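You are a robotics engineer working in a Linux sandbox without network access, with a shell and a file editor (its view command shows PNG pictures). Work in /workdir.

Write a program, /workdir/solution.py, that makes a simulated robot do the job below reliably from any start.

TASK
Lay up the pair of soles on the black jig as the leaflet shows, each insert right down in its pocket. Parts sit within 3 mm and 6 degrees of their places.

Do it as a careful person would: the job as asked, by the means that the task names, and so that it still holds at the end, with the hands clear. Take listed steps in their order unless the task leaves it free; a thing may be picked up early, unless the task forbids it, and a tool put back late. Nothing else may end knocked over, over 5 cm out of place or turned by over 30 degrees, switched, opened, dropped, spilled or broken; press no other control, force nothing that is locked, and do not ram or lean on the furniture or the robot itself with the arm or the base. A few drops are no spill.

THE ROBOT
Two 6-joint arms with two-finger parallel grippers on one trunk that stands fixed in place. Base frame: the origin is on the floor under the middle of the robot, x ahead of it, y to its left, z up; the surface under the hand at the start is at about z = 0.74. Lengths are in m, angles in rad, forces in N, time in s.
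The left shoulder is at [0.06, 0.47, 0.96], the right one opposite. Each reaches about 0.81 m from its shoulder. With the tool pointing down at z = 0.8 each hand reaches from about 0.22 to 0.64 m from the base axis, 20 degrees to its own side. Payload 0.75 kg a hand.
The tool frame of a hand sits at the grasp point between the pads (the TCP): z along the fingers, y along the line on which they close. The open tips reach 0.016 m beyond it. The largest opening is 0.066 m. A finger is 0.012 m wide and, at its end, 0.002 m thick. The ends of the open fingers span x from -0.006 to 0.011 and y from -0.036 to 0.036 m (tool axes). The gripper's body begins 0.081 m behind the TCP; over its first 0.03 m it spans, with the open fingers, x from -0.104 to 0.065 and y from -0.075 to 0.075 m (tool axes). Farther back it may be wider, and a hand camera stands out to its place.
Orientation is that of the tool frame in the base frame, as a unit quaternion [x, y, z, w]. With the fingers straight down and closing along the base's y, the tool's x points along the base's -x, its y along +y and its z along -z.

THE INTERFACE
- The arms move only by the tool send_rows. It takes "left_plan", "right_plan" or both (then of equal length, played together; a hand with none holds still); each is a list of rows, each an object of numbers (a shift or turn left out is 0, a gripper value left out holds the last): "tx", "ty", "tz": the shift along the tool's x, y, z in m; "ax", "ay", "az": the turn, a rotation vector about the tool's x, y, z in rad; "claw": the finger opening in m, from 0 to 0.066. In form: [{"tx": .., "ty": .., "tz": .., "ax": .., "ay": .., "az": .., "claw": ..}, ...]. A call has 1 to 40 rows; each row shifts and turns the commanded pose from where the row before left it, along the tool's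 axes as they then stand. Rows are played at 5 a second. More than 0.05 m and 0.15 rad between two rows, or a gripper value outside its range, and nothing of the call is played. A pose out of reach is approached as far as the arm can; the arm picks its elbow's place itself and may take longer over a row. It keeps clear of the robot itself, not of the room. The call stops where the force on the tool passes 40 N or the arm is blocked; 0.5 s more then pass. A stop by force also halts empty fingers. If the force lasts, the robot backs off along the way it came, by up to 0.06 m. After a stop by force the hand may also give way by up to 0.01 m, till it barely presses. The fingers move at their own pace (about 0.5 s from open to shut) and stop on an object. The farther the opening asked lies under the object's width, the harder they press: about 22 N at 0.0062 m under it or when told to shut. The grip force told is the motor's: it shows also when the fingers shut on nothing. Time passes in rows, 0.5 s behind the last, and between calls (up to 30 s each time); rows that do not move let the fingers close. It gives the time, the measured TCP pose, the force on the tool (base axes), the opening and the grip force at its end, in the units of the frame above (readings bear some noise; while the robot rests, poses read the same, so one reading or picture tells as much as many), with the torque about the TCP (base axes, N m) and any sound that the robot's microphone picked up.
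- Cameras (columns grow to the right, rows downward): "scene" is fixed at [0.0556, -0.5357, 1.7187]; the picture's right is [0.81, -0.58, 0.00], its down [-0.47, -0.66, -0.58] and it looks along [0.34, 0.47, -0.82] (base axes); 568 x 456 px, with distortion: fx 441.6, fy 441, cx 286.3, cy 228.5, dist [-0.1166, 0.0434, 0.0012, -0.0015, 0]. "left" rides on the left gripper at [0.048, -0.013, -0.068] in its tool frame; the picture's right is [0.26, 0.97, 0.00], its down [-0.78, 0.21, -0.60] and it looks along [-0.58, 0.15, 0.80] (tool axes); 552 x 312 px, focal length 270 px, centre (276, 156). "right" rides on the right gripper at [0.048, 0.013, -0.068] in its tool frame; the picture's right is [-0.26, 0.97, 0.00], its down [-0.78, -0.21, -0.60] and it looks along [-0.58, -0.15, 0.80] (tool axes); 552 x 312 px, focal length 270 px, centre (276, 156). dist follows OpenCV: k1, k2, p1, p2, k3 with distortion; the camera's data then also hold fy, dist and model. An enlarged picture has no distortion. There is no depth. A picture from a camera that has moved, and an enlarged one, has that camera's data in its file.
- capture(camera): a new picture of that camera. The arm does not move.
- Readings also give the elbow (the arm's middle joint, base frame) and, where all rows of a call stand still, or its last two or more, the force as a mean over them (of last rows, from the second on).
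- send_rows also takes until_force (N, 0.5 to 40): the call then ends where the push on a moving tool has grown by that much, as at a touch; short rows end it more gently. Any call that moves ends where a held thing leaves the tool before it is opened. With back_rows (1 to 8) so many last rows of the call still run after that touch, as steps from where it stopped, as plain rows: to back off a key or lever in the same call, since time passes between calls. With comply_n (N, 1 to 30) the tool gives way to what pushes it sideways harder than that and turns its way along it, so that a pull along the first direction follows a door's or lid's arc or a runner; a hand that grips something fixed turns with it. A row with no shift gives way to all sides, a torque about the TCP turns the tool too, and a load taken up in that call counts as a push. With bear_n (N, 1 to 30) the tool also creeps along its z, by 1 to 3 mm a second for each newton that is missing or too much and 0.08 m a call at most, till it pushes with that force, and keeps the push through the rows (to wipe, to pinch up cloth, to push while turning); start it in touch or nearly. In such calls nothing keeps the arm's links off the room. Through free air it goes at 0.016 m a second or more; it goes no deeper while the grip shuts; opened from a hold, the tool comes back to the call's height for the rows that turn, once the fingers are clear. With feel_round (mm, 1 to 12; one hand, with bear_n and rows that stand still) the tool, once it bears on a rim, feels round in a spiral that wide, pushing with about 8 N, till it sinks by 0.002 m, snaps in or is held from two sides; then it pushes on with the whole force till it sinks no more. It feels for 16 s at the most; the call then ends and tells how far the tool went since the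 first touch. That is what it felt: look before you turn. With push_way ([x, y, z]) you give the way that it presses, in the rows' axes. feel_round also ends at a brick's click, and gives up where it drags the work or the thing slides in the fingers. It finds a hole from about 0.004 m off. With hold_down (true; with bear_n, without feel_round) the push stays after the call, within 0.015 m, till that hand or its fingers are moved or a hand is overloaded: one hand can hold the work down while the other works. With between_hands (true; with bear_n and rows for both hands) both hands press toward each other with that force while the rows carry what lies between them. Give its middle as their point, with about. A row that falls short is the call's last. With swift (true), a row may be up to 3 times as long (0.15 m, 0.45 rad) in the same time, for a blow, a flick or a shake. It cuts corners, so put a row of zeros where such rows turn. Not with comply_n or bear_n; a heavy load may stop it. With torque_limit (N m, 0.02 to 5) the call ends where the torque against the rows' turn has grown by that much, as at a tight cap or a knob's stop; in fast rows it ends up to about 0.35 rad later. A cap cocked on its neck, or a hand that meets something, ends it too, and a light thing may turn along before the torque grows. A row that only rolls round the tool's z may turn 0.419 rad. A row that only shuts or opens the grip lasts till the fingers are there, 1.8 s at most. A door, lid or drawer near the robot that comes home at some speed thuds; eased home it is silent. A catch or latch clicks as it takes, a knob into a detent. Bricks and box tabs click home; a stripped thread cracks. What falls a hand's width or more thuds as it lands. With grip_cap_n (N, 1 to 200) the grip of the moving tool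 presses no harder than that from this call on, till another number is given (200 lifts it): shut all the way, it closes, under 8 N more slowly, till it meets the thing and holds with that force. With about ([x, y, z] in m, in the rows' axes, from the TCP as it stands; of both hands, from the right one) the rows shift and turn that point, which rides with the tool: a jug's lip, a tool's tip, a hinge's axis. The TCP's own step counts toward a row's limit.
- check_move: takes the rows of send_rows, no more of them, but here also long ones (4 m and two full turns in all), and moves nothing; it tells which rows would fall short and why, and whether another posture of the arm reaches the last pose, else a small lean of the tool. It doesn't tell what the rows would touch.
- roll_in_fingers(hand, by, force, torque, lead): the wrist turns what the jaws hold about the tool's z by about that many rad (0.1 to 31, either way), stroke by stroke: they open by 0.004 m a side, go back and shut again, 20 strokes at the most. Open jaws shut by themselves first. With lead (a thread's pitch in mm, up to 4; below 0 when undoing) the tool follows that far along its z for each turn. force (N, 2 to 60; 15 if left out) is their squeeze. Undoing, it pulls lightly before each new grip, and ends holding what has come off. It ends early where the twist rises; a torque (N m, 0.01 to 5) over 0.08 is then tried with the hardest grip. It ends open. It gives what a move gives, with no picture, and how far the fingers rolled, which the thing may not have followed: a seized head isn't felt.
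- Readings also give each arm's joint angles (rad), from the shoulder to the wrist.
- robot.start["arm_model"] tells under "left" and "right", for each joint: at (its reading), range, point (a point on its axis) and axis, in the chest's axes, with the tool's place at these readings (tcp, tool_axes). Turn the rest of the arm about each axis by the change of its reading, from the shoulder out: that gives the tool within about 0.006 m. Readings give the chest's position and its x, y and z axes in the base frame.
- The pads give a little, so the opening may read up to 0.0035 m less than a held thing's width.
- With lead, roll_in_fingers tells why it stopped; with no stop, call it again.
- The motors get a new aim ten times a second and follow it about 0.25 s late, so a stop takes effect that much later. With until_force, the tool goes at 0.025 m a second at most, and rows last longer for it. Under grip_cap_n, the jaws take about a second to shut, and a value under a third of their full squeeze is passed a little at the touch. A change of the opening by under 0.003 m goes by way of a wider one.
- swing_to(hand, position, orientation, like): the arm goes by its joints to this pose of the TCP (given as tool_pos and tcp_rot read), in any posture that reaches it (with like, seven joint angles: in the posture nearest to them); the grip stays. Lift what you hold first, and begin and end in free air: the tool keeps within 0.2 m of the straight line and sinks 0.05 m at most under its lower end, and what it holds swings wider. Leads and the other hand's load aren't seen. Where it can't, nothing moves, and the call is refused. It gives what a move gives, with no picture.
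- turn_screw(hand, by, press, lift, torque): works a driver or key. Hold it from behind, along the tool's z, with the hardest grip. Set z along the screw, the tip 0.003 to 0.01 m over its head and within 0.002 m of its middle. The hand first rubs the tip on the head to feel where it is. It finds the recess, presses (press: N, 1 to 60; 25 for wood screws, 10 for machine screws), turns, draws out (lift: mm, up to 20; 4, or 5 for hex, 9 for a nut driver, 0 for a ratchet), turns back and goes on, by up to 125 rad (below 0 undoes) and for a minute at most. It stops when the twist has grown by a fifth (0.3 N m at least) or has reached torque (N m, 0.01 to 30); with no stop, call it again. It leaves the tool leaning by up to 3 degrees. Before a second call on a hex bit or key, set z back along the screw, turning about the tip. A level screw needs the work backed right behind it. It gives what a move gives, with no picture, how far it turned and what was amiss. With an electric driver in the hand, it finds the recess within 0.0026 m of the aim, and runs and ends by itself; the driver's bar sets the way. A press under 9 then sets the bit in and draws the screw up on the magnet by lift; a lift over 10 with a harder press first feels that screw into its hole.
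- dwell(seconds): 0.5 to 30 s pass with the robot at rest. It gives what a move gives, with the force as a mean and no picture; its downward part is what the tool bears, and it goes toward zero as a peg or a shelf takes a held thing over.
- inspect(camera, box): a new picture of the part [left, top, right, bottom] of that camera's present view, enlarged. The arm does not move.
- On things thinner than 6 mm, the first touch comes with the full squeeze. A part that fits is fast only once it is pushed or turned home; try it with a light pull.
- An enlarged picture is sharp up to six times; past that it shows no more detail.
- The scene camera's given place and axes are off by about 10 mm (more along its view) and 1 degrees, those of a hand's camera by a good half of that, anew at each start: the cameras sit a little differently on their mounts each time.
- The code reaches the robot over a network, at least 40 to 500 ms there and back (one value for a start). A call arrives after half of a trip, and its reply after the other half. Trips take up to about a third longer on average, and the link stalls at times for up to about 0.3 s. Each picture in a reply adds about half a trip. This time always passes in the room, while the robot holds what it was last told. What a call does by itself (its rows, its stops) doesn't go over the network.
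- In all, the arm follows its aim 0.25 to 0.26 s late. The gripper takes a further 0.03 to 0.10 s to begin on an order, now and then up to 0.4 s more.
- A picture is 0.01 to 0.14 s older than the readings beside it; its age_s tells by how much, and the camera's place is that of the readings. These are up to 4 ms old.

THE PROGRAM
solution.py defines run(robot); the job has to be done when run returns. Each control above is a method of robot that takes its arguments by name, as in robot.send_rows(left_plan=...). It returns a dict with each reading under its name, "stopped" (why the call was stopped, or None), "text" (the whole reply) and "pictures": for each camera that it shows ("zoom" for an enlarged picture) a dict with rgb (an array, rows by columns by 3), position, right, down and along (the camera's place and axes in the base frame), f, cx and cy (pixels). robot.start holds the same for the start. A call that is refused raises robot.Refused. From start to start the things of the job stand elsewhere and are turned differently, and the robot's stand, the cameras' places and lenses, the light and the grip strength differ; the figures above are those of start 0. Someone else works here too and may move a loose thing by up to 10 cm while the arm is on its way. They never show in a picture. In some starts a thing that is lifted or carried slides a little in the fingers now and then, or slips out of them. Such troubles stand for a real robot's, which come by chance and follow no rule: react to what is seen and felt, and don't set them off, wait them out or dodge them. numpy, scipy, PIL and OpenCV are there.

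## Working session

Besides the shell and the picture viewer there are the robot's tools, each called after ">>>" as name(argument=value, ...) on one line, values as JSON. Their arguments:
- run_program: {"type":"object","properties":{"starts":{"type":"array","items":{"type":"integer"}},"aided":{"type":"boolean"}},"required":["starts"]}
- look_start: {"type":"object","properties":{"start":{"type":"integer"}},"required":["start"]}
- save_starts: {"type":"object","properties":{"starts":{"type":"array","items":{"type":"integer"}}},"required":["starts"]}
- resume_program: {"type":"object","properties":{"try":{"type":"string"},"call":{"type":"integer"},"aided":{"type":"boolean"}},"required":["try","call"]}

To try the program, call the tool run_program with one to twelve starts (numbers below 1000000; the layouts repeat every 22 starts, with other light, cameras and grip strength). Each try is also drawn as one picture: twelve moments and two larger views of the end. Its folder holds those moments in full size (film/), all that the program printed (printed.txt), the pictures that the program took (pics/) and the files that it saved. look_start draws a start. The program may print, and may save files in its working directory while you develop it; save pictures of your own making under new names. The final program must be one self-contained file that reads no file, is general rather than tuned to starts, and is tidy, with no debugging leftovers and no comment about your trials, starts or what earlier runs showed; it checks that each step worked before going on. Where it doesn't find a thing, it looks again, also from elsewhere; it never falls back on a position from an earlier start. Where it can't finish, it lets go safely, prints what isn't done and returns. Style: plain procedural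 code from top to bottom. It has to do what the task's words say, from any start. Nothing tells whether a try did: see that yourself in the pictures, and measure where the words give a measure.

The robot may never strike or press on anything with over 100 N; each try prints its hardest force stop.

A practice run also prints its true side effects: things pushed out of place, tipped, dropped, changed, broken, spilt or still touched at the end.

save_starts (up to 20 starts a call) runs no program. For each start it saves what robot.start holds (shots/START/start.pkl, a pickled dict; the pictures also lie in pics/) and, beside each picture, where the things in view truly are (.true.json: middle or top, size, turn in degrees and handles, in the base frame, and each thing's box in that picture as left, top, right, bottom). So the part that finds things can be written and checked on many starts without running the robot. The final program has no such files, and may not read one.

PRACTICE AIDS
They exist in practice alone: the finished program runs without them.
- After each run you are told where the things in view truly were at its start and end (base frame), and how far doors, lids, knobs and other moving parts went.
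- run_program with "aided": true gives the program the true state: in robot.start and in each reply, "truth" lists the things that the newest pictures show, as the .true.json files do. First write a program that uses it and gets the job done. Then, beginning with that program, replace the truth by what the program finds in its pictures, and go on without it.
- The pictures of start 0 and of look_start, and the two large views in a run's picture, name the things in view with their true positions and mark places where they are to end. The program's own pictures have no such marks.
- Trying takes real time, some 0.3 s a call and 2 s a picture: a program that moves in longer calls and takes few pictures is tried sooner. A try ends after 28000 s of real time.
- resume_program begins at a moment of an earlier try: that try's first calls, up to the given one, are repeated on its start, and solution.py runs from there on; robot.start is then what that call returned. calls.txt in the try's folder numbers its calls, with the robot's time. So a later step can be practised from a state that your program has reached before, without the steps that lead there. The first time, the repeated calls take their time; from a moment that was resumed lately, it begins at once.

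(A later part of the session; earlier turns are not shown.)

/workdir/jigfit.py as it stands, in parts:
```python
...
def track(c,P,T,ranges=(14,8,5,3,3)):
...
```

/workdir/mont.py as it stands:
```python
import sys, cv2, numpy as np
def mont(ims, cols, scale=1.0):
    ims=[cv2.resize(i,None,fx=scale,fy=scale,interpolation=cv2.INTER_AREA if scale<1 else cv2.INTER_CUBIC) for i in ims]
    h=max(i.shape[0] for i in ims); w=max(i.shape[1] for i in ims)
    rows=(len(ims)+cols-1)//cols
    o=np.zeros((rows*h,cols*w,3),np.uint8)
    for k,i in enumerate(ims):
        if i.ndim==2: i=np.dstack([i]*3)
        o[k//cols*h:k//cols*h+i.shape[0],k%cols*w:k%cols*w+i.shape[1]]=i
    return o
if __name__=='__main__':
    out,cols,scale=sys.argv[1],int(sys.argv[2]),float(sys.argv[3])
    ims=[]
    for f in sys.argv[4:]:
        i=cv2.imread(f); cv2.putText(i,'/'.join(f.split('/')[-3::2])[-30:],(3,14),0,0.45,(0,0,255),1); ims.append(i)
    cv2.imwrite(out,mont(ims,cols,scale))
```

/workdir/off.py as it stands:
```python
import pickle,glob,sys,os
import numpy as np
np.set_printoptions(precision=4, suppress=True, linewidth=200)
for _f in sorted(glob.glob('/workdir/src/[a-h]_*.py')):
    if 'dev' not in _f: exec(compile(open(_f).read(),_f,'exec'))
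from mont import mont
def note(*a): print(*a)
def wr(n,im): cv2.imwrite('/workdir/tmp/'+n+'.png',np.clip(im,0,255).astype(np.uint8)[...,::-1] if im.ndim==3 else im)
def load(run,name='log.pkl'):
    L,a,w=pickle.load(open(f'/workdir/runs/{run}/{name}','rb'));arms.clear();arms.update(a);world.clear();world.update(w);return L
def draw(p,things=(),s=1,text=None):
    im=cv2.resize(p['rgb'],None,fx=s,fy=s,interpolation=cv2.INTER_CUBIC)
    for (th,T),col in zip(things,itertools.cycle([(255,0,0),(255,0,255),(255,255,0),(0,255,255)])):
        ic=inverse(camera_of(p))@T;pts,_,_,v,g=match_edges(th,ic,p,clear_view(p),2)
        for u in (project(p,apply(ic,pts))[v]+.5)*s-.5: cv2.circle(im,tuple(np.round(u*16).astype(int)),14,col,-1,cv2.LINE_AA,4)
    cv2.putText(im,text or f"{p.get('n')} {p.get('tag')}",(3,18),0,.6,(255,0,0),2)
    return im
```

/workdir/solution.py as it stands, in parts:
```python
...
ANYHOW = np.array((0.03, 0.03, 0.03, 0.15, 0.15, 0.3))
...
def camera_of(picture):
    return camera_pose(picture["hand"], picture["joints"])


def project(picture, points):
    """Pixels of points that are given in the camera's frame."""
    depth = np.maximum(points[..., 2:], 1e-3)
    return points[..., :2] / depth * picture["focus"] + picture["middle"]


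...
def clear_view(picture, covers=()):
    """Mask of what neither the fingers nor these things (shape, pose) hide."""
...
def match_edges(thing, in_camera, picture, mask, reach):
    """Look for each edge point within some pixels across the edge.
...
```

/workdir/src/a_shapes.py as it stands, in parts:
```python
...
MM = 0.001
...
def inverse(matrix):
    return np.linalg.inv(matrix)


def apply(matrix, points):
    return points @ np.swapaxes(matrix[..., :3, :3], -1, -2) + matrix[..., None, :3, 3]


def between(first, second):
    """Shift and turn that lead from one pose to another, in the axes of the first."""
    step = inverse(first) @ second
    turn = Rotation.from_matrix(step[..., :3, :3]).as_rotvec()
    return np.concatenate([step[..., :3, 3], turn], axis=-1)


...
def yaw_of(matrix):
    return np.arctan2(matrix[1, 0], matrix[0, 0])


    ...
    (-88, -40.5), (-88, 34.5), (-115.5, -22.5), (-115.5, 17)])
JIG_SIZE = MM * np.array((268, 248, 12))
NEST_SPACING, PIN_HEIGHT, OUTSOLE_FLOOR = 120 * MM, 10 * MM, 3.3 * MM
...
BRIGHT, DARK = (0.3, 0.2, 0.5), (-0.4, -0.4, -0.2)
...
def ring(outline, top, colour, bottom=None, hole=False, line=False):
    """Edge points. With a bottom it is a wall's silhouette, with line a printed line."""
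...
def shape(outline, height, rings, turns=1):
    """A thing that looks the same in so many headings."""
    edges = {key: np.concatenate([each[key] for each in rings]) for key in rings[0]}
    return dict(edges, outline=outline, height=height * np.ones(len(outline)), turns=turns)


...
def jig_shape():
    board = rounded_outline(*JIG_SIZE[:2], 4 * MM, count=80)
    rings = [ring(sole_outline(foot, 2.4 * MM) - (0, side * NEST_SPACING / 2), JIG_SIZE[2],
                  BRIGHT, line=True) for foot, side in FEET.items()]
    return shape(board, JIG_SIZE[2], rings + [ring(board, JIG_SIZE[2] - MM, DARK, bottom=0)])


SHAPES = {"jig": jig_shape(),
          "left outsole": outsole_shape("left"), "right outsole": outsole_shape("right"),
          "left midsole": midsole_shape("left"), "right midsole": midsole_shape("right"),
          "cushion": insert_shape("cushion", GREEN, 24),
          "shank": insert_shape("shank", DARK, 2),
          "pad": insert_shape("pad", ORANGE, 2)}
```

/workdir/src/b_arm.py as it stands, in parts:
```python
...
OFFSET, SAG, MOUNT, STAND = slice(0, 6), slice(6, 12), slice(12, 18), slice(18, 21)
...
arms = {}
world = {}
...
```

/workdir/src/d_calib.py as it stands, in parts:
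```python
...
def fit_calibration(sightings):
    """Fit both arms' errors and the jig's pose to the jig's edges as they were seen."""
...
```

>>> run_program(starts=[0,1,2,3,5,8,9,10], aided=true)

```text
start 0: the program ran to its end; ended at 138 s after 62 calls; force stops 0; side effects: none; picture: runs/009_start0/film.png
truly, at the start (base frame, m): left-foot outsole middle [0.561, 0.161, 0.749], turned -1.0 degrees; left-foot midsole middle [0.531, -0.276, 0.752], turned -165.0 degrees; heel cushion middle [0.321, 0.274, 0.746], turned -67.0 degrees; arch shank middle [0.49, -0.068, 0.755], turned 89.0 degrees; forefoot pad middle [0.372, -0.249, 0.744], turned -166.0 degrees; right-foot outsole middle [0.518, 0.391, 0.749], turned -86.0 degrees; right-foot midsole middle [0.571, -0.419, 0.752], turned 7.0 degrees; heel cushion middle [0.359, 0.118, 0.746], turned 68.0 degrees; arch shank middle [0.272, 0.129, 0.743], turned 101.0 degrees; forefoot pad middle [0.282, -0.259, 0.744], turned -33.0 degrees; shank rest middle [0.298, 0.01, 0.745], turned -90.0 degrees
truly, at the end (base frame, m): left-foot outsole middle [0.561, 0.161, 0.749], turned -1.0 degrees; left-foot midsole middle [0.531, -0.276, 0.752], turned -165.0 degrees; heel cushion middle [0.321, 0.274, 0.746], turned -67.0 degrees; arch shank middle [0.49, -0.068, 0.755], turned 89.0 degrees; forefoot pad middle [0.372, -0.249, 0.744], turned -166.0 degrees; right-foot outsole middle [0.518, 0.391, 0.749], turned -86.0 degrees; right-foot midsole middle [0.571, -0.419, 0.752], turned 7.0 degrees; heel cushion middle [0.359, 0.118, 0.746], turned 68.0 degrees; arch shank middle [0.272, 0.129, 0.743], turned 101.0 degrees; forefoot pad middle [0.282, -0.259, 0.744], turned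 -33.0 degrees; shank rest middle [0.298, -0.11, 0.745], turned -90.0 degrees; shank rest middle [0.298, 0.01, 0.745], turned -90.0 degrees

start 1: the program ran to its end; ended at 162 s after 62 calls; force stops 0; side effects: none; picture: runs/009_start1/film.png
truly, at the start (base frame, m): left-foot outsole middle [0.55, 0.171, 0.749], turned 3.0 degrees; left-foot midsole middle [0.534, -0.284, 0.752], turned -171.0 degrees; heel cushion middle [0.377, 0.202, 0.746], turned 44.0 degrees; arch shank middle [0.454, -0.094, 0.755], turned 48.0 degrees; forefoot pad middle [0.317, -0.27, 0.744], turned -128.0 degrees; right-foot outsole middle [0.467, 0.391, 0.749], turned 162.0 degrees; right-foot midsole middle [0.556, -0.455, 0.752], turned 5.0 degrees; heel cushion middle [0.299, 0.184, 0.746], turned 137.0 degrees; arch shank middle [0.312, -0.195, 0.743], turned 81.0 degrees; forefoot pad middle [0.343, -0.435, 0.744], turned 43.0 degrees; shank rest middle [0.298, 0.01, 0.745], turned -90.0 degrees; shank rest middle [0.298, -0.11, 0.745], turned -90.0 degrees
truly, at the end (base frame, m): left-foot outsole middle [0.55, 0.171, 0.749], turned 3.0 degrees; left-foot midsole middle [0.534, -0.284, 0.752], turned -171.0 degrees; heel cushion middle [0.377, 0.202, 0.746], turned 44.0 degrees; arch shank middle [0.454, -0.094, 0.755], turned 48.0 degrees; forefoot pad middle [0.317, -0.27, 0.744], turned -128.0 degrees; right-foot outsole middle [0.467, 0.391, 0.749], turned 162.0 degrees; right-foot midsole middle [0.556, -0.455, 0.752], turned 5.0 degrees; heel cushion middle [0.299, 0.184, 0.746], turned 137.0 degrees; arch shank middle [0.312, -0.195, 0.743], turned 81.0 degrees; forefoot pad middle [0.343, -0.435, 0.744], turned 43.0 degrees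; shank rest middle [0.298, -0.11, 0.745], turned -90.0 degrees; shank rest middle [0.298, 0.01, 0.745], turned -90.0 degrees

start 2: the program ran to its end; ended at 143 s after 62 calls; force stops 0; side effects: none; picture: runs/009_start2/film.png
truly, at the start (base frame, m): left-foot outsole middle [0.527, 0.147, 0.749], turned -1.0 degrees; left-foot midsole middle [0.512, -0.232, 0.752], turned -6.0 degrees; heel cushion middle [0.326, 0.108, 0.746], turned -58.0 degrees; arch shank middle [0.344, -0.246, 0.743], turned 0.0 degrees; forefoot pad middle [0.387, -0.436, 0.744], turned -152.0 degrees; right-foot outsole middle [0.493, 0.335, 0.749], turned -10.0 degrees; right-foot midsole middle [0.618, -0.434, 0.752], turned -169.0 degrees; heel cushion middle [0.338, 0.205, 0.746], turned -39.0 degrees; arch shank middle [0.568, 0.07, 0.755], turned -170.0 degrees; forefoot pad middle [0.695, -0.318, 0.744], turned 173.0 degrees; shank rest middle [0.348, 0.01, 0.745], turned -90.0 degrees; shank rest middle [0.348, -0.11, 0.745], turned -90.0 degrees
truly, at the end (base frame, m): left-foot outsole middle [0.527, 0.147, 0.749], turned -1.0 degrees; left-foot midsole middle [0.512, -0.232, 0.752], turned -6.0 degrees; heel cushion middle [0.326, 0.108, 0.746], turned -58.0 degrees; arch shank middle [0.344, -0.246, 0.743], turned 0.0 degrees; forefoot pad middle [0.387, -0.436, 0.744], turned -152.0 degrees; right-foot outsole middle [0.493, 0.335, 0.749], turned -10.0 degrees; right-foot midsole middle [0.618, -0.434, 0.752], turned -169.0 degrees; arch shank middle [0.568, 0.07, 0.755], turned -170.0 degrees; forefoot pad middle [0.695, -0.318, 0.744], turned 173.0 degrees; shank rest middle [0.348, -0.11, 0.745], turned -90.0 degrees; shank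 rest middle [0.348, 0.01, 0.745], turned -90.0 degrees

start 3: the program ran to its end; ended at 140 s after 63 calls; force stops 0; side effects: none; picture: runs/009_start3/film.png
truly, at the start (base frame, m): left-foot outsole middle [0.552, 0.177, 0.749], turned 2.0 degrees; left-foot midsole middle [0.512, -0.269, 0.752], turned 167.0 degrees; heel cushion middle [0.338, 0.151, 0.746], turned 73.0 degrees; arch shank middle [0.547, -0.057, 0.755], turned 154.0 degrees; forefoot pad middle [0.351, -0.287, 0.744], turned -16.0 degrees; right-foot outsole middle [0.481, 0.395, 0.749], turned 176.0 degrees; right-foot midsole middle [0.637, -0.4, 0.752], turned -177.0 degrees; heel cushion middle [0.421, 0.301, 0.746], turned -29.0 degrees; arch shank middle [0.344, -0.252, 0.749], turned -39.0 degrees; forefoot pad middle [0.364, -0.371, 0.744], turned 172.0 degrees; shank rest middle [0.348, 0.01, 0.745], turned -90.0 degrees; shank rest middle [0.348, -0.11, 0.745], turned -90.0 degrees
truly, at the end (base frame, m): left-foot outsole middle [0.552, 0.177, 0.749], turned 2.0 degrees; left-foot midsole middle [0.512, -0.269, 0.752], turned 167.0 degrees; arch shank middle [0.547, -0.057, 0.755], turned 154.0 degrees; forefoot pad middle [0.351, -0.287, 0.744], turned -16.0 degrees; right-foot outsole middle [0.481, 0.395, 0.749], turned 176.0 degrees; right-foot midsole middle [0.637, -0.4, 0.752], turned -177.0 degrees; heel cushion middle [0.421, 0.301, 0.746], turned -29.0 degrees; arch shank middle [0.344, -0.252, 0.749], turned -39.0 degrees; forefoot pad middle [0.364, -0.371, 0.744], turned 172.0 degrees; shank rest middle [0.348, -0.11, 0.745], turned -90.0 degrees; shank rest middle [0.348, 0.01, 0.745], turned -90.0 degrees

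start 5: the program ran to its end; ended at 142 s after 62 calls; force stops 0; side effects: none; picture: runs/009_start5/film.png
truly, at the start (base frame, m): left-foot outsole middle [0.443, 0.18, 0.749], turned -4.0 degrees; left-foot midsole middle [0.492, -0.25, 0.752], turned -180.0 degrees; heel cushion middle [0.278, 0.103, 0.746], turned -62.0 degrees; arch shank middle [0.262, -0.024, 0.743], turned 76.0 degrees; forefoot pad middle [0.315, -0.266, 0.744], turned 83.0 degrees; right-foot outsole middle [0.476, 0.395, 0.749], turned -11.0 degrees; right-foot midsole middle [0.537, -0.464, 0.752], turned -143.0 degrees; heel cushion middle [0.319, 0.353, 0.746], turned 3.0 degrees; arch shank middle [0.468, -0.126, 0.755], turned 14.0 degrees; forefoot pad middle [0.304, -0.376, 0.744], turned -43.0 degrees; shank rest middle [0.298, 0.01, 0.745], turned -90.0 degrees; shank rest middle [0.298, -0.11, 0.745], turned -90.0 degrees
truly, at the end (base frame, m): left-foot outsole middle [0.443, 0.18, 0.749], turned -4.0 degrees; left-foot midsole middle [0.492, -0.25, 0.752], turned -180.0 degrees; heel cushion middle [0.278, 0.103, 0.746], turned -62.0 degrees; arch shank middle [0.262, -0.024, 0.743], turned 76.0 degrees; forefoot pad middle [0.315, -0.266, 0.744], turned 83.0 degrees; right-foot outsole middle [0.476, 0.395, 0.749], turned -11.0 degrees; right-foot midsole middle [0.537, -0.464, 0.752], turned -143.0 degrees; heel cushion middle [0.319, 0.353, 0.746], turned 3.0 degrees; arch shank middle [0.468, -0.126, 0.755], turned 14.0 degrees; forefoot pad middle [0.304, -0.376, 0.744], turned -43.0 degrees; shank rest middle [0.298, -0.11, 0.745], turned -90.0 degrees; shank rest middle [0.298, 0.01, 0.745], turned -90.0 degrees

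start 8: the program ran to its end; ended at 137 s after 62 calls; force stops 0; side effects: none; picture: runs/009_start8/film.png
truly, at the start (base frame, m): left-foot outsole middle [0.551, 0.186, 0.749], turned 5.0 degrees; left-foot midsole middle [0.507, -0.234, 0.752], turned 169.0 degrees; heel cushion middle [0.353, 0.114, 0.746], turned -48.0 degrees; arch shank middle [0.315, 0.133, 0.743], turned 67.0 degrees; forefoot pad middle [0.638, -0.389, 0.744], turned -131.0 degrees; right-foot outsole middle [0.506, 0.365, 0.749], turned -147.0 degrees; right-foot midsole middle [0.417, -0.44, 0.752], turned -78.0 degrees; heel cushion middle [0.353, 0.223, 0.746], turned 119.0 degrees; arch shank middle [0.541, 0.006, 0.755], turned 167.0 degrees; forefoot pad middle [0.305, -0.317, 0.744], turned 58.0 degrees; shank rest middle [0.348, 0.01, 0.745], turned -90.0 degrees
truly, at the end (base frame, m): left-foot outsole middle [0.551, 0.186, 0.749], turned 5.0 degrees; left-foot midsole middle [0.507, -0.234, 0.752], turned 169.0 degrees; heel cushion middle [0.353, 0.114, 0.746], turned -48.0 degrees; arch shank middle [0.315, 0.133, 0.743], turned 67.0 degrees; forefoot pad middle [0.638, -0.389, 0.744], turned -131.0 degrees; right-foot outsole middle [0.506, 0.365, 0.749], turned -147.0 degrees; right-foot midsole middle [0.417, -0.44, 0.752], turned -78.0 degrees; heel cushion middle [0.353, 0.223, 0.746], turned 119.0 degrees; arch shank middle [0.541, 0.006, 0.755], turned 167.0 degrees; forefoot pad middle [0.305, -0.317, 0.744], turned 58.0 degrees; shank rest middle [0.348, -0.11, 0.745], turned -90.0 degrees; shank rest middle [0.348, 0.01, 0.745], turned -90.0 degrees

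start 9: the program ran to its end; ended at 145 s after 62 calls; force stops 0; side effects: none; picture: runs/009_start9/film.png
truly, at the start (base frame, m): left-foot outsole middle [0.529, 0.145, 0.749], turned 0.0 degrees; left-foot midsole middle [0.604, -0.24, 0.752], turned 169.0 degrees; heel cushion middle [0.424, 0.286, 0.746], turned -2.0 degrees; arch shank middle [0.485, -0.05, 0.755], turned 46.0 degrees; forefoot pad middle [0.363, -0.269, 0.744], turned -172.0 degrees; right-foot outsole middle [0.56, 0.376, 0.749], turned 98.0 degrees; right-foot midsole middle [0.605, -0.428, 0.752], turned -137.0 degrees; heel cushion middle [0.344, 0.083, 0.746], turned -21.0 degrees; arch shank middle [0.332, -0.097, 0.752], turned 42.0 degrees; forefoot pad middle [0.376, -0.371, 0.744], turned -22.0 degrees; shank rest middle [0.348, 0.01, 0.745], turned -90.0 degrees; shank rest middle [0.343, -0.069, 0.745], turned -90.0 degrees
truly, at the end (base frame, m): left-foot outsole middle [0.529, 0.145, 0.749], turned 0.0 degrees; left-foot midsole middle [0.604, -0.24, 0.752], turned 169.0 degrees; arch shank middle [0.485, -0.05, 0.755], turned 46.0 degrees; forefoot pad middle [0.363, -0.269, 0.744], turned -172.0 degrees; right-foot outsole middle [0.56, 0.376, 0.749], turned 98.0 degrees; right-foot midsole middle [0.605, -0.428, 0.752], turned -137.0 degrees; heel cushion middle [0.344, 0.083, 0.746], turned -21.0 degrees; arch shank middle [0.332, -0.097, 0.752], turned 42.0 degrees; forefoot pad middle [0.376, -0.371, 0.744], turned -22.0 degrees; shank rest middle [0.343, -0.069, 0.745], turned -90.0 degrees; shank rest middle [0.348, 0.01, 0.745], turned -90.0 degrees

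start 10: the program ran to its end; ended at 154 s after 62 calls; force stops 0; side effects: none; picture: runs/009_start10/film.png
truly, at the start (base frame, m): left-foot outsole middle [0.484, 0.15, 0.749], turned -4.0 degrees; left-foot midsole middle [0.519, -0.235, 0.752], turned 0.0 degrees; heel cushion middle [0.296, 0.12, 0.746], turned 107.0 degrees; arch shank middle [0.454, 0.042, 0.755], turned -60.0 degrees; forefoot pad middle [0.36, -0.26, 0.744], turned 125.0 degrees; right-foot outsole middle [0.412, 0.363, 0.749], turned 175.0 degrees; right-foot midsole middle [0.463, -0.399, 0.752], turned 18.0 degrees; heel cushion middle [0.381, 0.261, 0.746], turned 122.0 degrees; arch shank middle [0.332, -0.101, 0.754], turned -42.0 degrees; forefoot pad middle [0.299, -0.176, 0.744], turned 156.0 degrees; shank rest middle [0.298, 0.01, 0.745], turned -90.0 degrees; shank rest middle [0.301, -0.069, 0.745], turned -101.0 degrees
truly, at the end (base frame, m): left-foot outsole middle [0.484, 0.15, 0.749], turned -4.0 degrees; left-foot midsole middle [0.519, -0.235, 0.752], turned 0.0 degrees; heel cushion middle [0.296, 0.12, 0.746], turned 107.0 degrees; arch shank middle [0.454, 0.042, 0.755], turned -60.0 degrees; forefoot pad middle [0.36, -0.26, 0.744], turned 125.0 degrees; right-foot outsole middle [0.412, 0.363, 0.749], turned 175.0 degrees; right-foot midsole middle [0.463, -0.399, 0.752], turned 18.0 degrees; heel cushion middle [0.381, 0.261, 0.746], turned 122.0 degrees; arch shank middle [0.332, -0.101, 0.754], turned -42.0 degrees; forefoot pad middle [0.299, -0.176, 0.744], turned 156.0 degrees; shank rest middle [0.301, -0.069, 0.745], turned -101.0 degrees; shank rest middle [0.298, 0.01, 0.745], turned -90.0 degrees
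```

```bash
cd /workdir; cat runs/009_start0/notes.txt | cut -c1-170; grep -c "no jig" runs/009*/notes.txt; grep -h "CALL\|not all" runs/009*/notes.txt | head; cat > t.py <<'E'
from off import *
ims=[]
for s in(0,3,9):
    L=load(f'009_start{s}');ims+=[draw(p) for p in L if p['tag']=='survey']
wr('a',mont(ims,5,.65))
E
python t.py
```

```text
24.6 left survey 0.95625 0.5 0.2935624524951361 2.323492933
24.6 left survey 0.9629629629629629 0.759375 0.27202257851088246 1.0737793100000004
24.6 left no jig
24.6 left no jig
24.6 left survey 0.9793103448275862 0.453125 0.2660894974135784 1.0114889529999997
31.9 left [-0.9427 -0.5477  0.6847  0.2835  0.947   2.6444] 0.9704641350210971 0.740625 [ 2.2423  1.8174 -0.7347 -0.9437  8.1018 -1.0684] 0.2638994639486812
34.9 left [-0.9715 -0.8714  1.2668  0.388   0.7136  2.4858] 0.9679144385026738 0.584375 [ 1.8694 -0.034  -0.3134  1.5584  7.8488 -0.2396] 0.2920031075477552
38.2 left [-1.1033 -0.6891  0.9459  0.586   1.1452  1.866 ] 0.9698492462311558 0.621875 [ 1.1891 -0.0706 -0.4131 -2.2855  6.2584  0.0873] 0.2941979695525461
43.1 left [-0.7953 -0.6329  0.7675 -0.0818  1.4158  0.8241] 0.9772727272727273 0.825 [ 1.0825 -2.2683  0.7011  1.3278  6.2833 -2.3282] 0.30297688293580494
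47.2 left [-0.9814 -0.6245  0.7521  0.0344  1.4043 -0.4268] 0.9761904761904762 0.7875 [-0.1814  0.8732 -0.0727  1.9113  6.8077 -2.4636] 0.30736338430029775
53.1 left [-0.6659 -0.6794  0.9281 -0.5607  1.0468 -1.9806] 0.9770114942528736 0.54375 [ 0.1702 -0.4154 -0.3455  3.2322 11.8691 -3.0954] 0.31143125789013637
56.0 left [-0.7486 -0.491   0.5775 -0.4893  1.1476 -2.1531] 0.978448275862069 0.725 [ 0.192  -0.8046 -0.1691 -2.0821  8.2028 -1.3527] 0.3500037810419155
59.1 left [-0.7949 -0.8682  1.2613 -0.2537  0.6579 -2.6957] 0.9576719576719577 0.590625 [ 0.5057  0.497  -0.5192  6.6322 15.3879 -4.3485] 0.36696744498251715
62.2 left [-0.7927 -0.5356  0.6618 -0.1951  0.9185 -2.7749] 0.978448275862069 0.725 [ 0.4955 -0.1345 -0.4526 -0.2887  5.8454 -0.9047] 0.361090595321495
84.8 right survey 0.9253731343283582 0.41875 0.35900747749655965 2.127911707000001
84.8 right survey 0.8808510638297873 0.734375 0.3504453924393848 0.8679172149999985
84.8 right no jig
84.8 right survey 0.8061224489795918 0.30625 0.342650914387844 0.8977372789999976
84.8 right survey 0.7924528301886793 0.33125 0.33450677636468934 1.0519090139999996
92.6 right [ 0.7496 -0.9872  1.4188 -0.2611  0.5343 -2.7596] 0.9313304721030042 0.728125 [-5.555   4.1118  1.2861 -0.5486 12.6865  4.8597] 0.33472753875442246
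96.3 right [ 0.8981 -0.6132  1.0118 -0.1936  0.822  -2.6829] 0.9915254237288136 0.36875 [ 1.7211 -0.1318 -1.3739  3.7785 13.1833 -3.1071] 0.33746743169964344
101.1 right [ 0.9877 -0.5971  0.7365 -0.6368  1.39   -1.5373] 0.9828326180257511 0.728125 [ 0.6211  0.0638 -0.0694 -2.9075  0.0987 -0.1838] 0.3337762664804209
105.2 right [ 0.7002 -0.5663  0.6076  0.0698  1.4852 -1.4067] 0.9675675675675676 0.578125 [ 0.0403 -0.3326  0.1179 -7.8365  0.1948 -0.217 ] 0.3303527416704118
108.7 right [ 0.6657 -0.8999  1.1985  0.0561  1.1847 -0.94  ] 0.9776951672862454 0.840625 [-0.262   0.1273 -0.5537 -6.2582 -1.0154  1.6392] 0.33332589940512913
113.8 right [ 0.9583 -0.8076  1.0417 -0.114   1.2513  0.9751] 0.9820627802690582 0.696875 [ 0.3579 -0.1244 -0.1486 -4.0514 -0.5337 -0.8977] 0.3286728378254715
118.5 right [ 0.5015 -0.5729  0.6914  0.5733  1.4663  1.4738] 0.9777777777777777 0.5625 [-0.0065 -0.138  -0.2793 -5.9848  3.4215  1.4165] 0.3284845513045614
122.8 right [ 0.6482 -1.0727  1.5549  0.4096  0.5447  2.4236] 0.9682539682539683 0.590625 [ 0.2344 -0.0962 -0.1663 -9.7002 14.3215  4.0429] 0.3298742004511126
126.4 right [ 0.7457 -0.4339  0.665   0.0972  0.9809  2.7828] 0.9668874172185431 0.471875 [ 0.3098  0.0444 -0.2545 -1.4701  3.429  -0.6153] 0.3284435974269807
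137.9 [[ 1.      0.0088  0.      0.4836]
 [-0.0088  1.     -0.     -0.0528]
 [-0.      0.      1.      0.74  ]
 [ 0.      0.      0.      1.    ]] [array([-13.7976,   3.0443,  -6.7387,  16.1349, -47.6609, -45.2208,   0.    ,   0.2459,  -0.4927,   2.0951,  -1.9208,  -0.031 ,   1.10
        -0.3066,  -2.3414]), array([-20.576 ,  -5.9591,  -1.6171,  35.5047,  26.2114, -15.804 ,   0.    ,   0.215 ,   0.8381,  -0.6923,  -0.0416,   0.0039,   3.4715,   5.
         0.3065,  -1.2111])]
runs/009_start0/notes.txt:3
runs/009_start1/notes.txt:4
runs/009_start10/notes.txt:4
runs/009_start2/notes.txt:6
runs/009_start3/notes.txt:5
runs/009_start5/notes.txt:5
runs/009_start8/notes.txt:6
runs/009_start9/notes.txt:5
```

View /workdir/tmp/a.png

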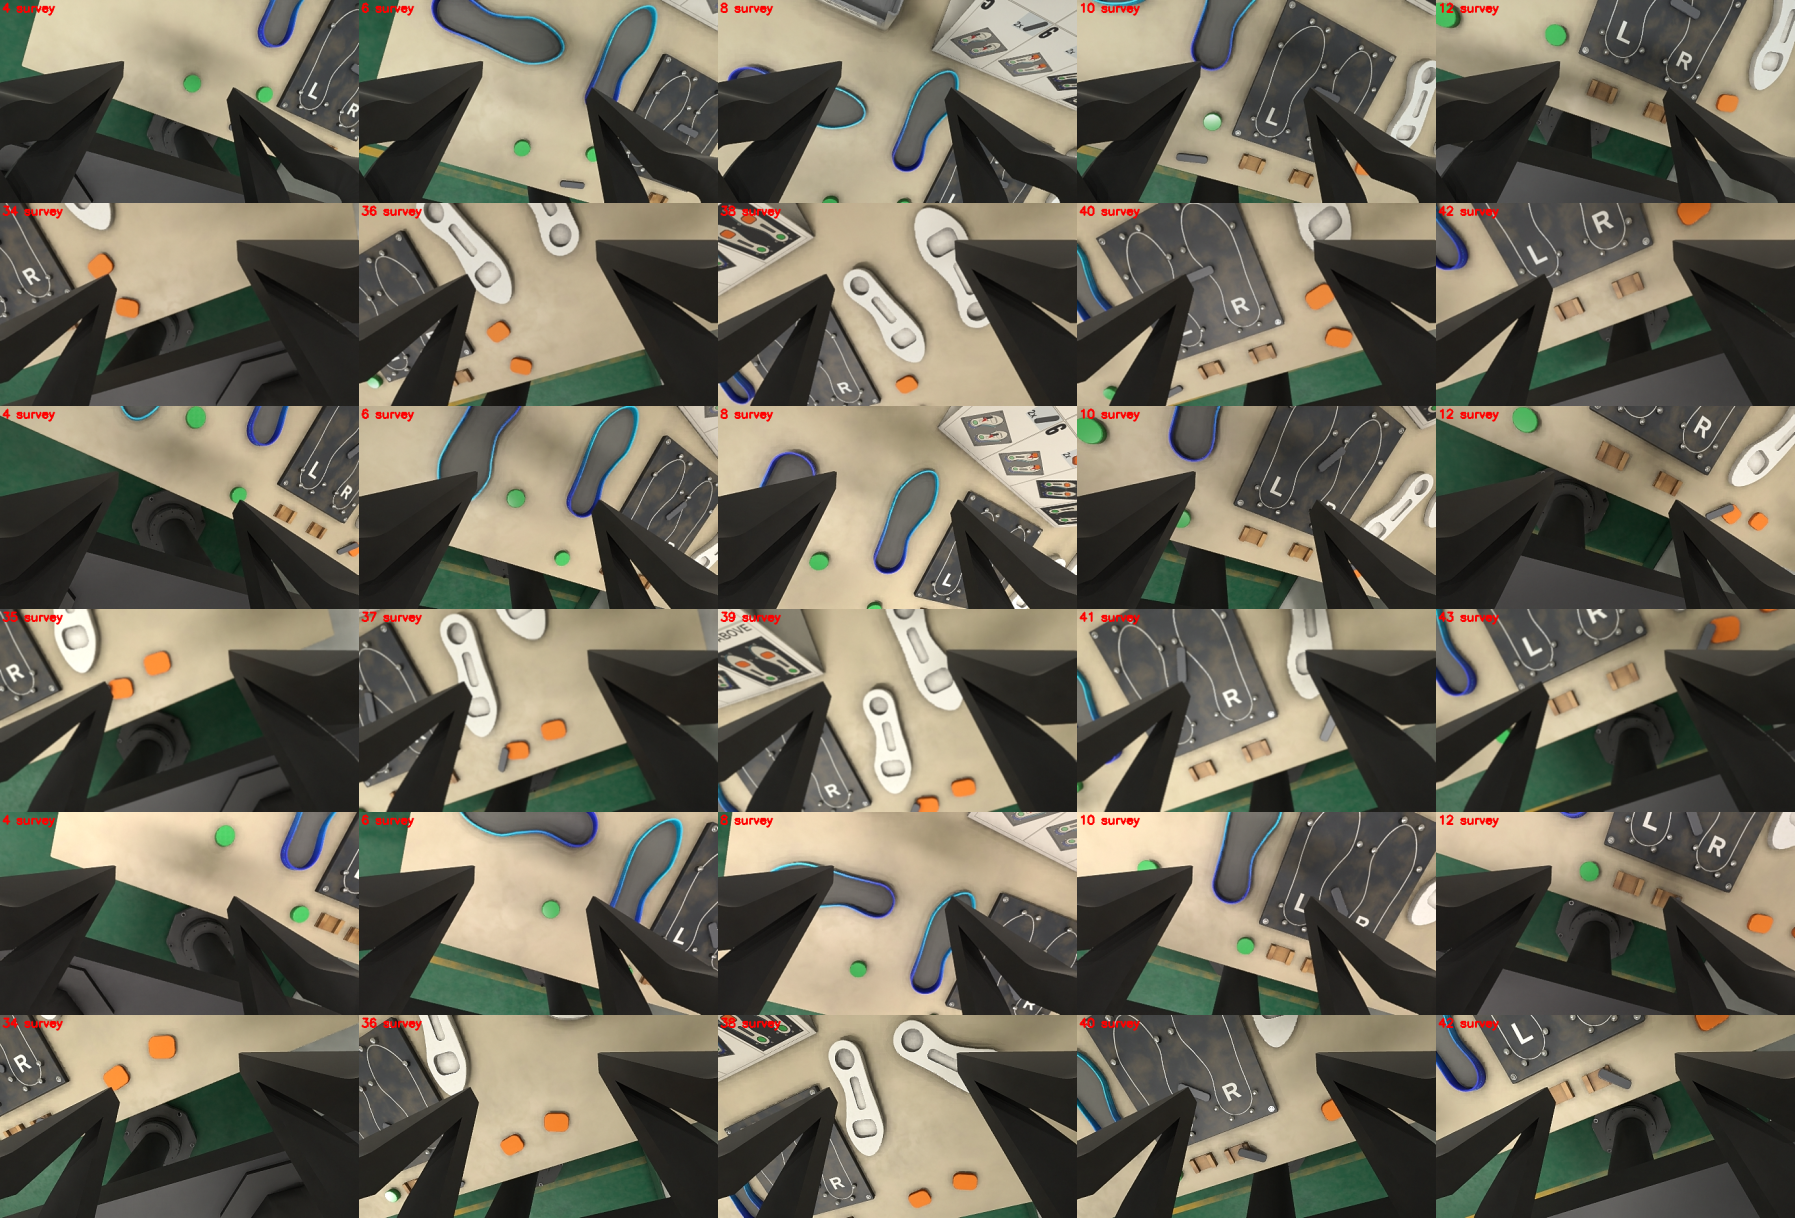

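```bash
cd /workdir && cat > t.py <<'E'
from off import *
J=SHAPES['jig'];sub=lambda k:{a:(v[k] if a in('top','bottom','out','colour','line') else v) for a,v in J.items()}
lines=sub(J['line']);board=sub(~J['line'])
E=[];EL=[]
for s in(0,1,2,3,5,8,9,10):
    L=load(f'009_start{s}');S=[]
    for p in L:
        f=track(lines,world['jig'],ANYHOW,[p],(4,3,2))
        if f['seen']>.3 and f['fit']>.7: S.append((p,f['matches']))
    r=fit_calibration(S);D=[]
    for p,m in S:
        f=track(lines,world['jig'],ANYHOW,[p],(2,2));D.append(between(world['jig'],f['pose'])*1000)
        ic=inverse(camera_of(p))@f['pose']
        for th,EE in((board,E),(lines,EL)):
            pts,px,n,v,g=match_edges(th,ic,p,clear_view(p),4);e=lambda P:((project(p,apply(ic,P))-px)*n).sum(1)
            EE.append(np.c_[e(pts),e(pts+th['out']*1e-3)-e(pts),e(pts+[0,0,1e-3])-e(pts),np.arange(len(pts)),pts[:,2]][g])
    print(s,len(S),round(r,3),np.sqrt(np.mean(np.square(D),0)),world['jig'][:2,3],yaw_of(world['jig']),arms['left']['errors'][STAND]*1000,arms['right']['errors'][STAND]*1000)
E=np.vstack(E);EL=np.vstack(EL)
for name,way in(('+x',(1,0)),('-x',(-1,0)),('+y',(0,1)),('-y',(0,-1))):
    for low in(0,1):
        k=(board['out'][E[:,3].astype(int),:2]@way>.99)&((E[:,4]<.005)==low)
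        if k.sum()>20: s=optimize.least_squares(lambda x:E[k,0]+E[k,1:3]@x,[0,0],loss='cauchy',f_scale=.4);print(name,low,k.sum(),s.x,np.median(abs(s.fun)))
off=np.array([-np.sum(EL[EL[:,3]==i,0].clip(-.6,.6)*EL[EL[:,3]==i,1])/np.sum(EL[EL[:,3]==i,1]**2) for i in range(240)]);print(off[:120:3].round(2),off[120:][::-1][2::3].round(2))
E
python t.py
```

```text
0 25 0.217 [0.1965 0.145  0.2177 1.676  3.8761 1.3078] [ 0.4833 -0.0522] -0.008390591203170365 [-3.2245  0.0122 -1.4338] [ 3.2245 -0.0122 -1.0988]
1 24 0.26 [0.243  0.3034 0.3108 2.1086 3.8344 1.1702] [ 0.4806 -0.0436] 0.017025178565841074 [ 3.0787  2.262  -1.2328] [-3.0787 -2.262   0.4508]
2 22 0.182 [0.1847 0.1316 0.2101 1.3958 2.9167 2.7091] [ 0.5331 -0.0476] 0.006526009178577904 [ 1.3806  0.121  -0.5356] [-1.3806 -0.121  -0.2063]
3 24 0.254 [0.2726 0.6651 0.5127 2.858  4.4516 1.5796] [ 0.5396 -0.0631] -0.02219228673399338 [-0.5526  2.8988  2.5292] [ 0.5526 -2.8988  0.129 ]
5 24 0.185 [0.191  0.1467 0.2288 1.8089 3.3504 1.3134] [ 0.4836 -0.049 ] 0.002319678693680064 [ 1.0051  0.1034 -1.6618] [-1.0051 -0.1034  0.0425]
8 22 0.177 [0.1358 0.1645 0.2353 1.4532 2.1318 1.2604] [ 0.5335 -0.0459] 0.004990850101981599 [-1.1231 -2.4019 -1.7714] [ 1.1232  2.4019 -1.5585]
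9 22 0.196 [0.2506 0.1981 0.2766 1.8729 5.3765 4.3597] [ 0.5309 -0.0485] 0.0008690238903030517 [-1.9683  1.0201 -0.3219] [ 1.9683 -1.0201 -0.9173]
10 24 0.311 [0.486  0.4299 0.5207 3.0654 5.6458 1.6344] [ 0.4725 -0.0495] -0.0024791646938285886 [-2.9259  2.453   2.137 ] [ 2.9259 -2.453   0.7229]
+x 0 963 [ 0.2054 -0.2599] 0.10465102268751314
-x 0 1827 [ 1.0765 -0.8285] 0.11282234988938245
-x 1 239 [1.1527 2.2642] 0.1219598460086243
+y 0 1498 [ 0.7913 -0.5558] 0.1150933164176265
+y 1 247 [0.8549 1.2701] 0.08279672571414615
-y 0 1480 [ 1.0293 -0.8043] 0.1354186874457441
-y 1 257 [1.297  1.6668] 0.2428561206793299
[ 0.17  0.02 -0.02 -0.07 -0.    0.04 -0.05 -0.02 -0.03 -0.09 -0.   -0.    0.06 -0.03 -0.02 -0.15 -0.12 -0.21 -0.09  0.34  0.23  0.11 -0.14 -0.05 -0.25 -0.02 -0.09 -0.09  0.05 -0.04 -0.1  -0.11 -0.07
 -0.03  0.09  0.13 -0.12 -0.05 -0.   -0.04] [ 0.1   0.13  0.01 -0.14 -0.11  0.05 -0.05 -0.05 -0.09 -0.06  0.06  0.06 -0.14 -0.05 -0.09 -0.21 -0.16  0.01  0.06  0.37  0.25 -0.08 -0.05 -0.21 -0.05 -0.   -0.08  0.01 -0.09 -0.08 -0.11 -0.07 -0.1
  0.11  0.11 -0.03 -0.14 -0.07  0.19  0.03]
```

```bash
cd /workdir && python - <<'E'
import re
s=open('src/a_shapes.py').read()
s=s.replace('JIG_SIZE = MM * np.array((268, 248, 12))','JIG_SIZE = MM * np.array((269.6, 249.8, 12))')
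s=s.replace('count=80)\n    rings','count=80) - (0.4 * MM, 0)\n    rings')
s=s.replace('    return shape(board, JIG_SIZE[2], rings + [ring(board, JIG_SIZE[2] - MM, DARK, bottom=0)])','    rings.append(ring(board, JIG_SIZE[2] - 1.7 * MM, DARK, bottom=1.7 * MM))\n    return shape(board, JIG_SIZE[2], rings)')
open('src/a_shapes.py','w').write(s)
E
cat > t.py <<'E'
from off import *
J=SHAPES['jig']
for s in(3,10):
    L=load(f'009_start{s}');S=[]
    for p in L:
        f=track(J,world['jig'],ANYHOW,[p],(6,4,3,2))
        if f['seen']>.3 and f['fit']>.7: S.append((p,f['matches'],f))
    r=fit_calibration([x[:2] for x in S]);print(s,r,arms['left']['errors']*1000,arms['right']['errors']*1000,sep='\n')
    for p,(pts,px,n),f in S:
        e=lambda T:np.sqrt(np.mean(((project(p,apply(inverse(camera_of(p))@T,pts))-px)*n).sum(1)**2))
        print(p['n'],p['hand'][0],p['tag'],p['joints'].round(2),round(f['seen'],2),round(f['fit'],2),e(f['pose']).round(2),e(world['jig']).round(2),(between(world['jig'],f['pose'])*1000).round(1))
E
python t.py
```

```text
3
0.3276093041767648
[  6.0622  13.4996 -18.1812 -73.5897 -73.989  -52.03     0.      -0.6826   0.8758   1.9668  -4.0353   0.0543  -0.419   -7.2169  -0.5894 -12.9891   1.6964  -1.3104  -0.3804   2.0888   2.2792]
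[-10.0347   8.4118  -1.6549 -35.4192   6.9563  45.9642   0.      -0.101   -1.2099   0.2532   0.4071   0.0087   5.8361   5.8044   2.2837   7.9527   2.4547   3.47     0.3804  -2.0888   0.2139]
4 l survey [-0.63 -1.78  2.08  0.32  1.    2.23] 0.49 0.99 0.45 0.26 [ 0.6  1.7  1.8  4.6 -1.6  4.4]
6 l survey [-0.41 -1.35  1.65  0.24  0.95  2.47] 0.63 0.99 0.38 0.2 [ 0.4  1.2  1.2  1.9 -0.9  1.7]
8 l survey [-0.38 -0.8   0.83  0.2   1.2   2.57] 0.38 0.95 0.69 0.81 [ 2.4  4.3  2.4 12.   0.2 -5.4]
10 l survey [-0.84 -0.89  1.01  0.34  1.25  2.09] 0.72 0.99 0.55 0.32 [ 0.4 -1.  -0.4  0.3 -3.7  1.1]
14 l jig [-0.86 -0.59  0.73  0.31  0.96  2.75] 0.75 0.98 0.73 0.31 [ 1.  -0.5 -0.6  0.4 -2.   0.2]
16 l jig [-0.94 -0.73  1.03  0.4   0.85  2.6 ] 0.58 0.99 0.9 0.48 [ 0.4 -0.5 -0.6  0.  -1.6  1.7]
18 l jig [-1.01 -0.53  0.64  0.4   1.03  2.59] 0.59 0.99 0.93 0.21 [ 0.9 -0.8 -0.6  0.4 -0.5 -0. ]
20 l jig [-1.07 -0.51  0.59  0.63  1.31  2.01] 0.63 1.0 0.77 0.4 [ 0.7 -1.2 -0.5 -1.3 -2.7 -1.3]
23 l jig [-0.71 -0.51  0.63 -0.16  1.01 -2.67] 0.74 0.99 0.73 0.36 [ 0.4 -0.9 -0.1  0.1 -0.4 -3.2]
25 l jig [-0.77 -0.71  1.01 -0.16  0.81 -2.7 ] 0.58 0.99 0.81 0.27 [ 0.4 -0.7 -0.5 -0.1 -2.  -0.5]
27 l jig [-0.85 -0.55  0.67 -0.07  0.95 -2.85] 0.7 1.0 0.85 0.23 [ 0.6 -0.9 -0.3  0.2 -3.5 -1.9]
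29 l jig [-0.85 -0.55  0.67 -0.07  0.96 -2.85] 0.71 0.99 0.85 0.24 [ 0.6 -1.  -0.3  0.2 -3.8 -1.7]
31 l jig [-0.85 -0.55  0.67 -0.07  0.96 -2.85] 0.71 0.99 0.85 0.2 [ 0.6 -0.9 -0.3  0.2 -3.6 -1.6]
41 r survey [ 0.74 -1.02  1.22 -0.34  1.15 -2.16] 0.69 0.91 0.66 0.27 [ 0.9 -0.9 -0.5  1.3  3.7 -0.4]
43 r survey [ 1.07 -1.11  1.35 -0.41  1.23 -1.81] 0.34 0.97 0.62 0.27 [ 0.6 -1.   1.6 -8.4 -0.  -1.9]
45 r jig [ 0.74 -1.01  1.44 -0.21  0.56 -2.81] 0.58 0.97 0.69 0.22 [ 0.6 -0.5 -0.4  1.7  6.   0.9]
47 r jig [ 0.73 -0.39  0.59 -0.23  1.12 -2.39] 0.48 0.96 1.08 0.32 [ 0.7 -0.6 -0.1  3.1  5.1  0.4]
49 r jig [ 0.82 -0.72  1.02 -0.5   0.94 -2.14] 0.79 0.99 0.79 0.29 [ 1.2 -0.8 -0.2  3.7  4.8 -0.6]
51 r jig [ 0.99 -0.61  0.77 -0.59  1.4  -1.59] 0.68 1.0 0.76 0.2 [ 0.8 -0.7 -0.3  2.6  3.5 -1. ]
53 r jig [ 0.67 -0.56  0.61  0.1   1.47 -0.96] 0.58 0.97 0.68 0.26 [ 0.8 -0.7  0.1  2.5  5.9  0.1]
55 r jig [ 0.78 -0.79  1.06  0.    1.23  0.21] 0.73 0.98 0.71 0.27 [ 1.  -0.6 -0.5  3.5  4.1 -0.1]
57 r jig [ 0.46 -0.72  0.97  0.62  1.12  1.76] 0.52 0.97 0.69 0.26 [ 0.8 -0.6 -0.5  1.2  5.5  0.5]
59 r jig [ 0.55 -0.92  1.35  0.48  0.68  2.31] 0.56 0.96 0.74 0.27 [ 0.8 -0.7 -0.3  3.3  4.5 -0.1]
61 r jig [ 0.59 -0.4   0.61  0.2   1.06  2.57] 0.46 0.98 1.09 0.34 [ 0.9 -0.7 -0.3  4.3  6.  -0.8]
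10
0.39539948722241747
[-11.8747   7.6282   6.2243  27.4576  15.4365  25.2272   0.       0.0471  -1.9113  -0.4225   0.9686   0.0138  -7.9648   0.6762   5.1116 -10.2713   1.6586   3.364   -3.0078   1.9608   1.9684]
[-19.5401  -1.4537 -18.2173  56.301   68.1883  -6.8619   0.       0.2669   4.2178   2.672   -2.1343  -0.0526   2.0182  -4.9636  -7.2609   2.6294  -4.6636  -4.0233   3.0078  -1.9608  -0.2748]
10 l survey [-0.84 -0.86  0.95  0.34  1.28  2.1 ] 0.74 0.94 0.2 0.33 [ 0.4  0.  -0.5 -0.8  3.6 -1.3]
12 l survey [-1.14 -0.92  1.06  0.39  1.35  1.79] 0.46 0.98 0.21 0.17 [ 0.1 -0.2 -0.1 -1.2  4.9 -1.2]
14 l jig [-0.94 -0.47  0.72  0.15  1.    2.62] 0.4 1.0 0.42 0.39 [ 0.1 -0.3 -0.7 -3.7  7.2 -1.3]
16 l jig [-1.   -0.85  1.2   0.39  0.72  2.4 ] 0.56 0.97 0.3 0.26 [ 0.2 -0.3 -0.3 -3.   6.7 -2.3]
18 l jig [-1.06 -0.69  0.89  0.38  0.86  2.39] 0.56 0.99 0.3 0.26 [ 0.3 -0.2 -0.3 -2.7  8.5 -2. ]
20 l jig [-1.02 -0.53  0.61  0.52  1.19  1.96] 0.79 0.97 0.27 0.26 [ 0.4 -0.4 -0.5 -2.7  5.5 -0.8]
22 l jig [-0.8  -0.6   0.69 -0.09  1.4   0.75] 0.83 0.97 0.32 0.27 [ 0.2 -0.5 -0.4 -0.6  3.9 -1.2]
24 l jig [-0.99 -0.61  0.71  0.03  1.39 -0.49] 0.75 0.97 0.27 0.26 [ 0.3 -0.3 -0.4 -1.1  5.  -0.6]
26 l jig [-0.68 -0.67  0.89 -0.56  1.02 -2.06] 0.52 0.95 0.29 0.25 [ 0.4 -0.2 -0.1 -2.6  7.9 -2.5]
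28 l jig [-0.82 -0.85  1.2  -0.24  0.64 -2.8 ] 0.58 0.96 0.32 0.24 [ 0.4 -0.3 -0.3 -2.8  5.4 -1.3]
30 l jig [-0.81 -0.53  0.6  -0.19  0.91 -2.86] 0.73 0.99 0.26 0.22 [ 0.3 -0.1 -0.3 -2.1  6.9 -2. ]
34 r survey [ 0.39 -1.89  2.16 -0.24  0.96 -2.5 ] 0.36 0.94 0.29 0.59 [ -1.   -3.4   2.9 -10.2  -5.1  -0.8]
36 r survey [ 0.24 -1.4   1.71 -0.18  0.89 -2.66] 0.4 0.98 0.3 0.24 [ 0.1 -1.1  0.8 -4.2 -3.4 -3. ]
38 r survey [ 0.27 -0.88  0.96 -0.17  1.13 -2.68] 0.31 0.93 0.32 0.98 [  4.1  -4.4   3.5 -15.6  -3.   -1.8]
40 r survey [ 0.75 -1.03  1.23 -0.34  1.15 -2.15] 0.78 0.92 0.22 0.19 [ 0.2 -0.3  0.3 -5.2 -2.2 -1. ]
42 r survey [ 1.08 -1.11  1.35 -0.4   1.23 -1.8 ] 0.49 0.92 0.2 0.24 [ 0.2 -0.2  1.1 -7.5 -2.5 -0.2]
44 r jig [ 0.78 -0.65  1.11 -0.17  0.72 -2.84] 0.54 0.98 0.42 0.38 [ 0.  -0.2 -0.4 -2.4 -1.  -1.1]
46 r jig [ 0.91 -1.1   1.66 -0.5   0.45 -2.44] 0.6 0.95 0.18 0.6 [ 1.4 -0.3  1.2 -4.3 -4.5 -1.7]
48 r jig [ 0.59 -0.57  0.62  0.04  1.45 -1.54] 0.81 0.95 0.26 0.27 [ 0.3  0.  -0.1 -5.1  1.1  0.4]
50 r jig [ 1.19 -0.51  0.6  -0.66  1.5  -1.41] 0.67 0.98 0.28 0.44 [-0.6 -0.2  0.3 -5.4 -3.9 -1.4]
52 r jig [ 0.71 -0.9   1.26  0.02  1.12 -0.92] 0.83 0.92 0.31 0.39 [ 0.2 -0.4  0.4 -5.6 -1.5  1.3]
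54 r jig [ 1.   -0.84  1.12 -0.15  1.18  1.01] 0.8 0.98 0.25 0.37 [-0.  -0.3  0.4 -0.3 -2.7  0.5]
56 r jig [ 0.5  -0.77  1.07  0.57  1.01  1.77] 0.62 1.0 0.27 0.49 [-0.5  0.1  0.3 -0.9 -2.  -0.1]
58 r jig [ 0.69 -1.08  1.62  0.41  0.47  2.41] 0.63 0.98 0.3 0.37 [ 0.2 -0.5  0.3 -4.5 -2.1 -0.7]
60 r jig [ 0.74 -0.39  0.56 -0.02  1.24  2.8 ] 0.57 0.97 0.39 0.46 [-0.1 -0.1 -0.5 -2.6  0.6 -3.2]
```

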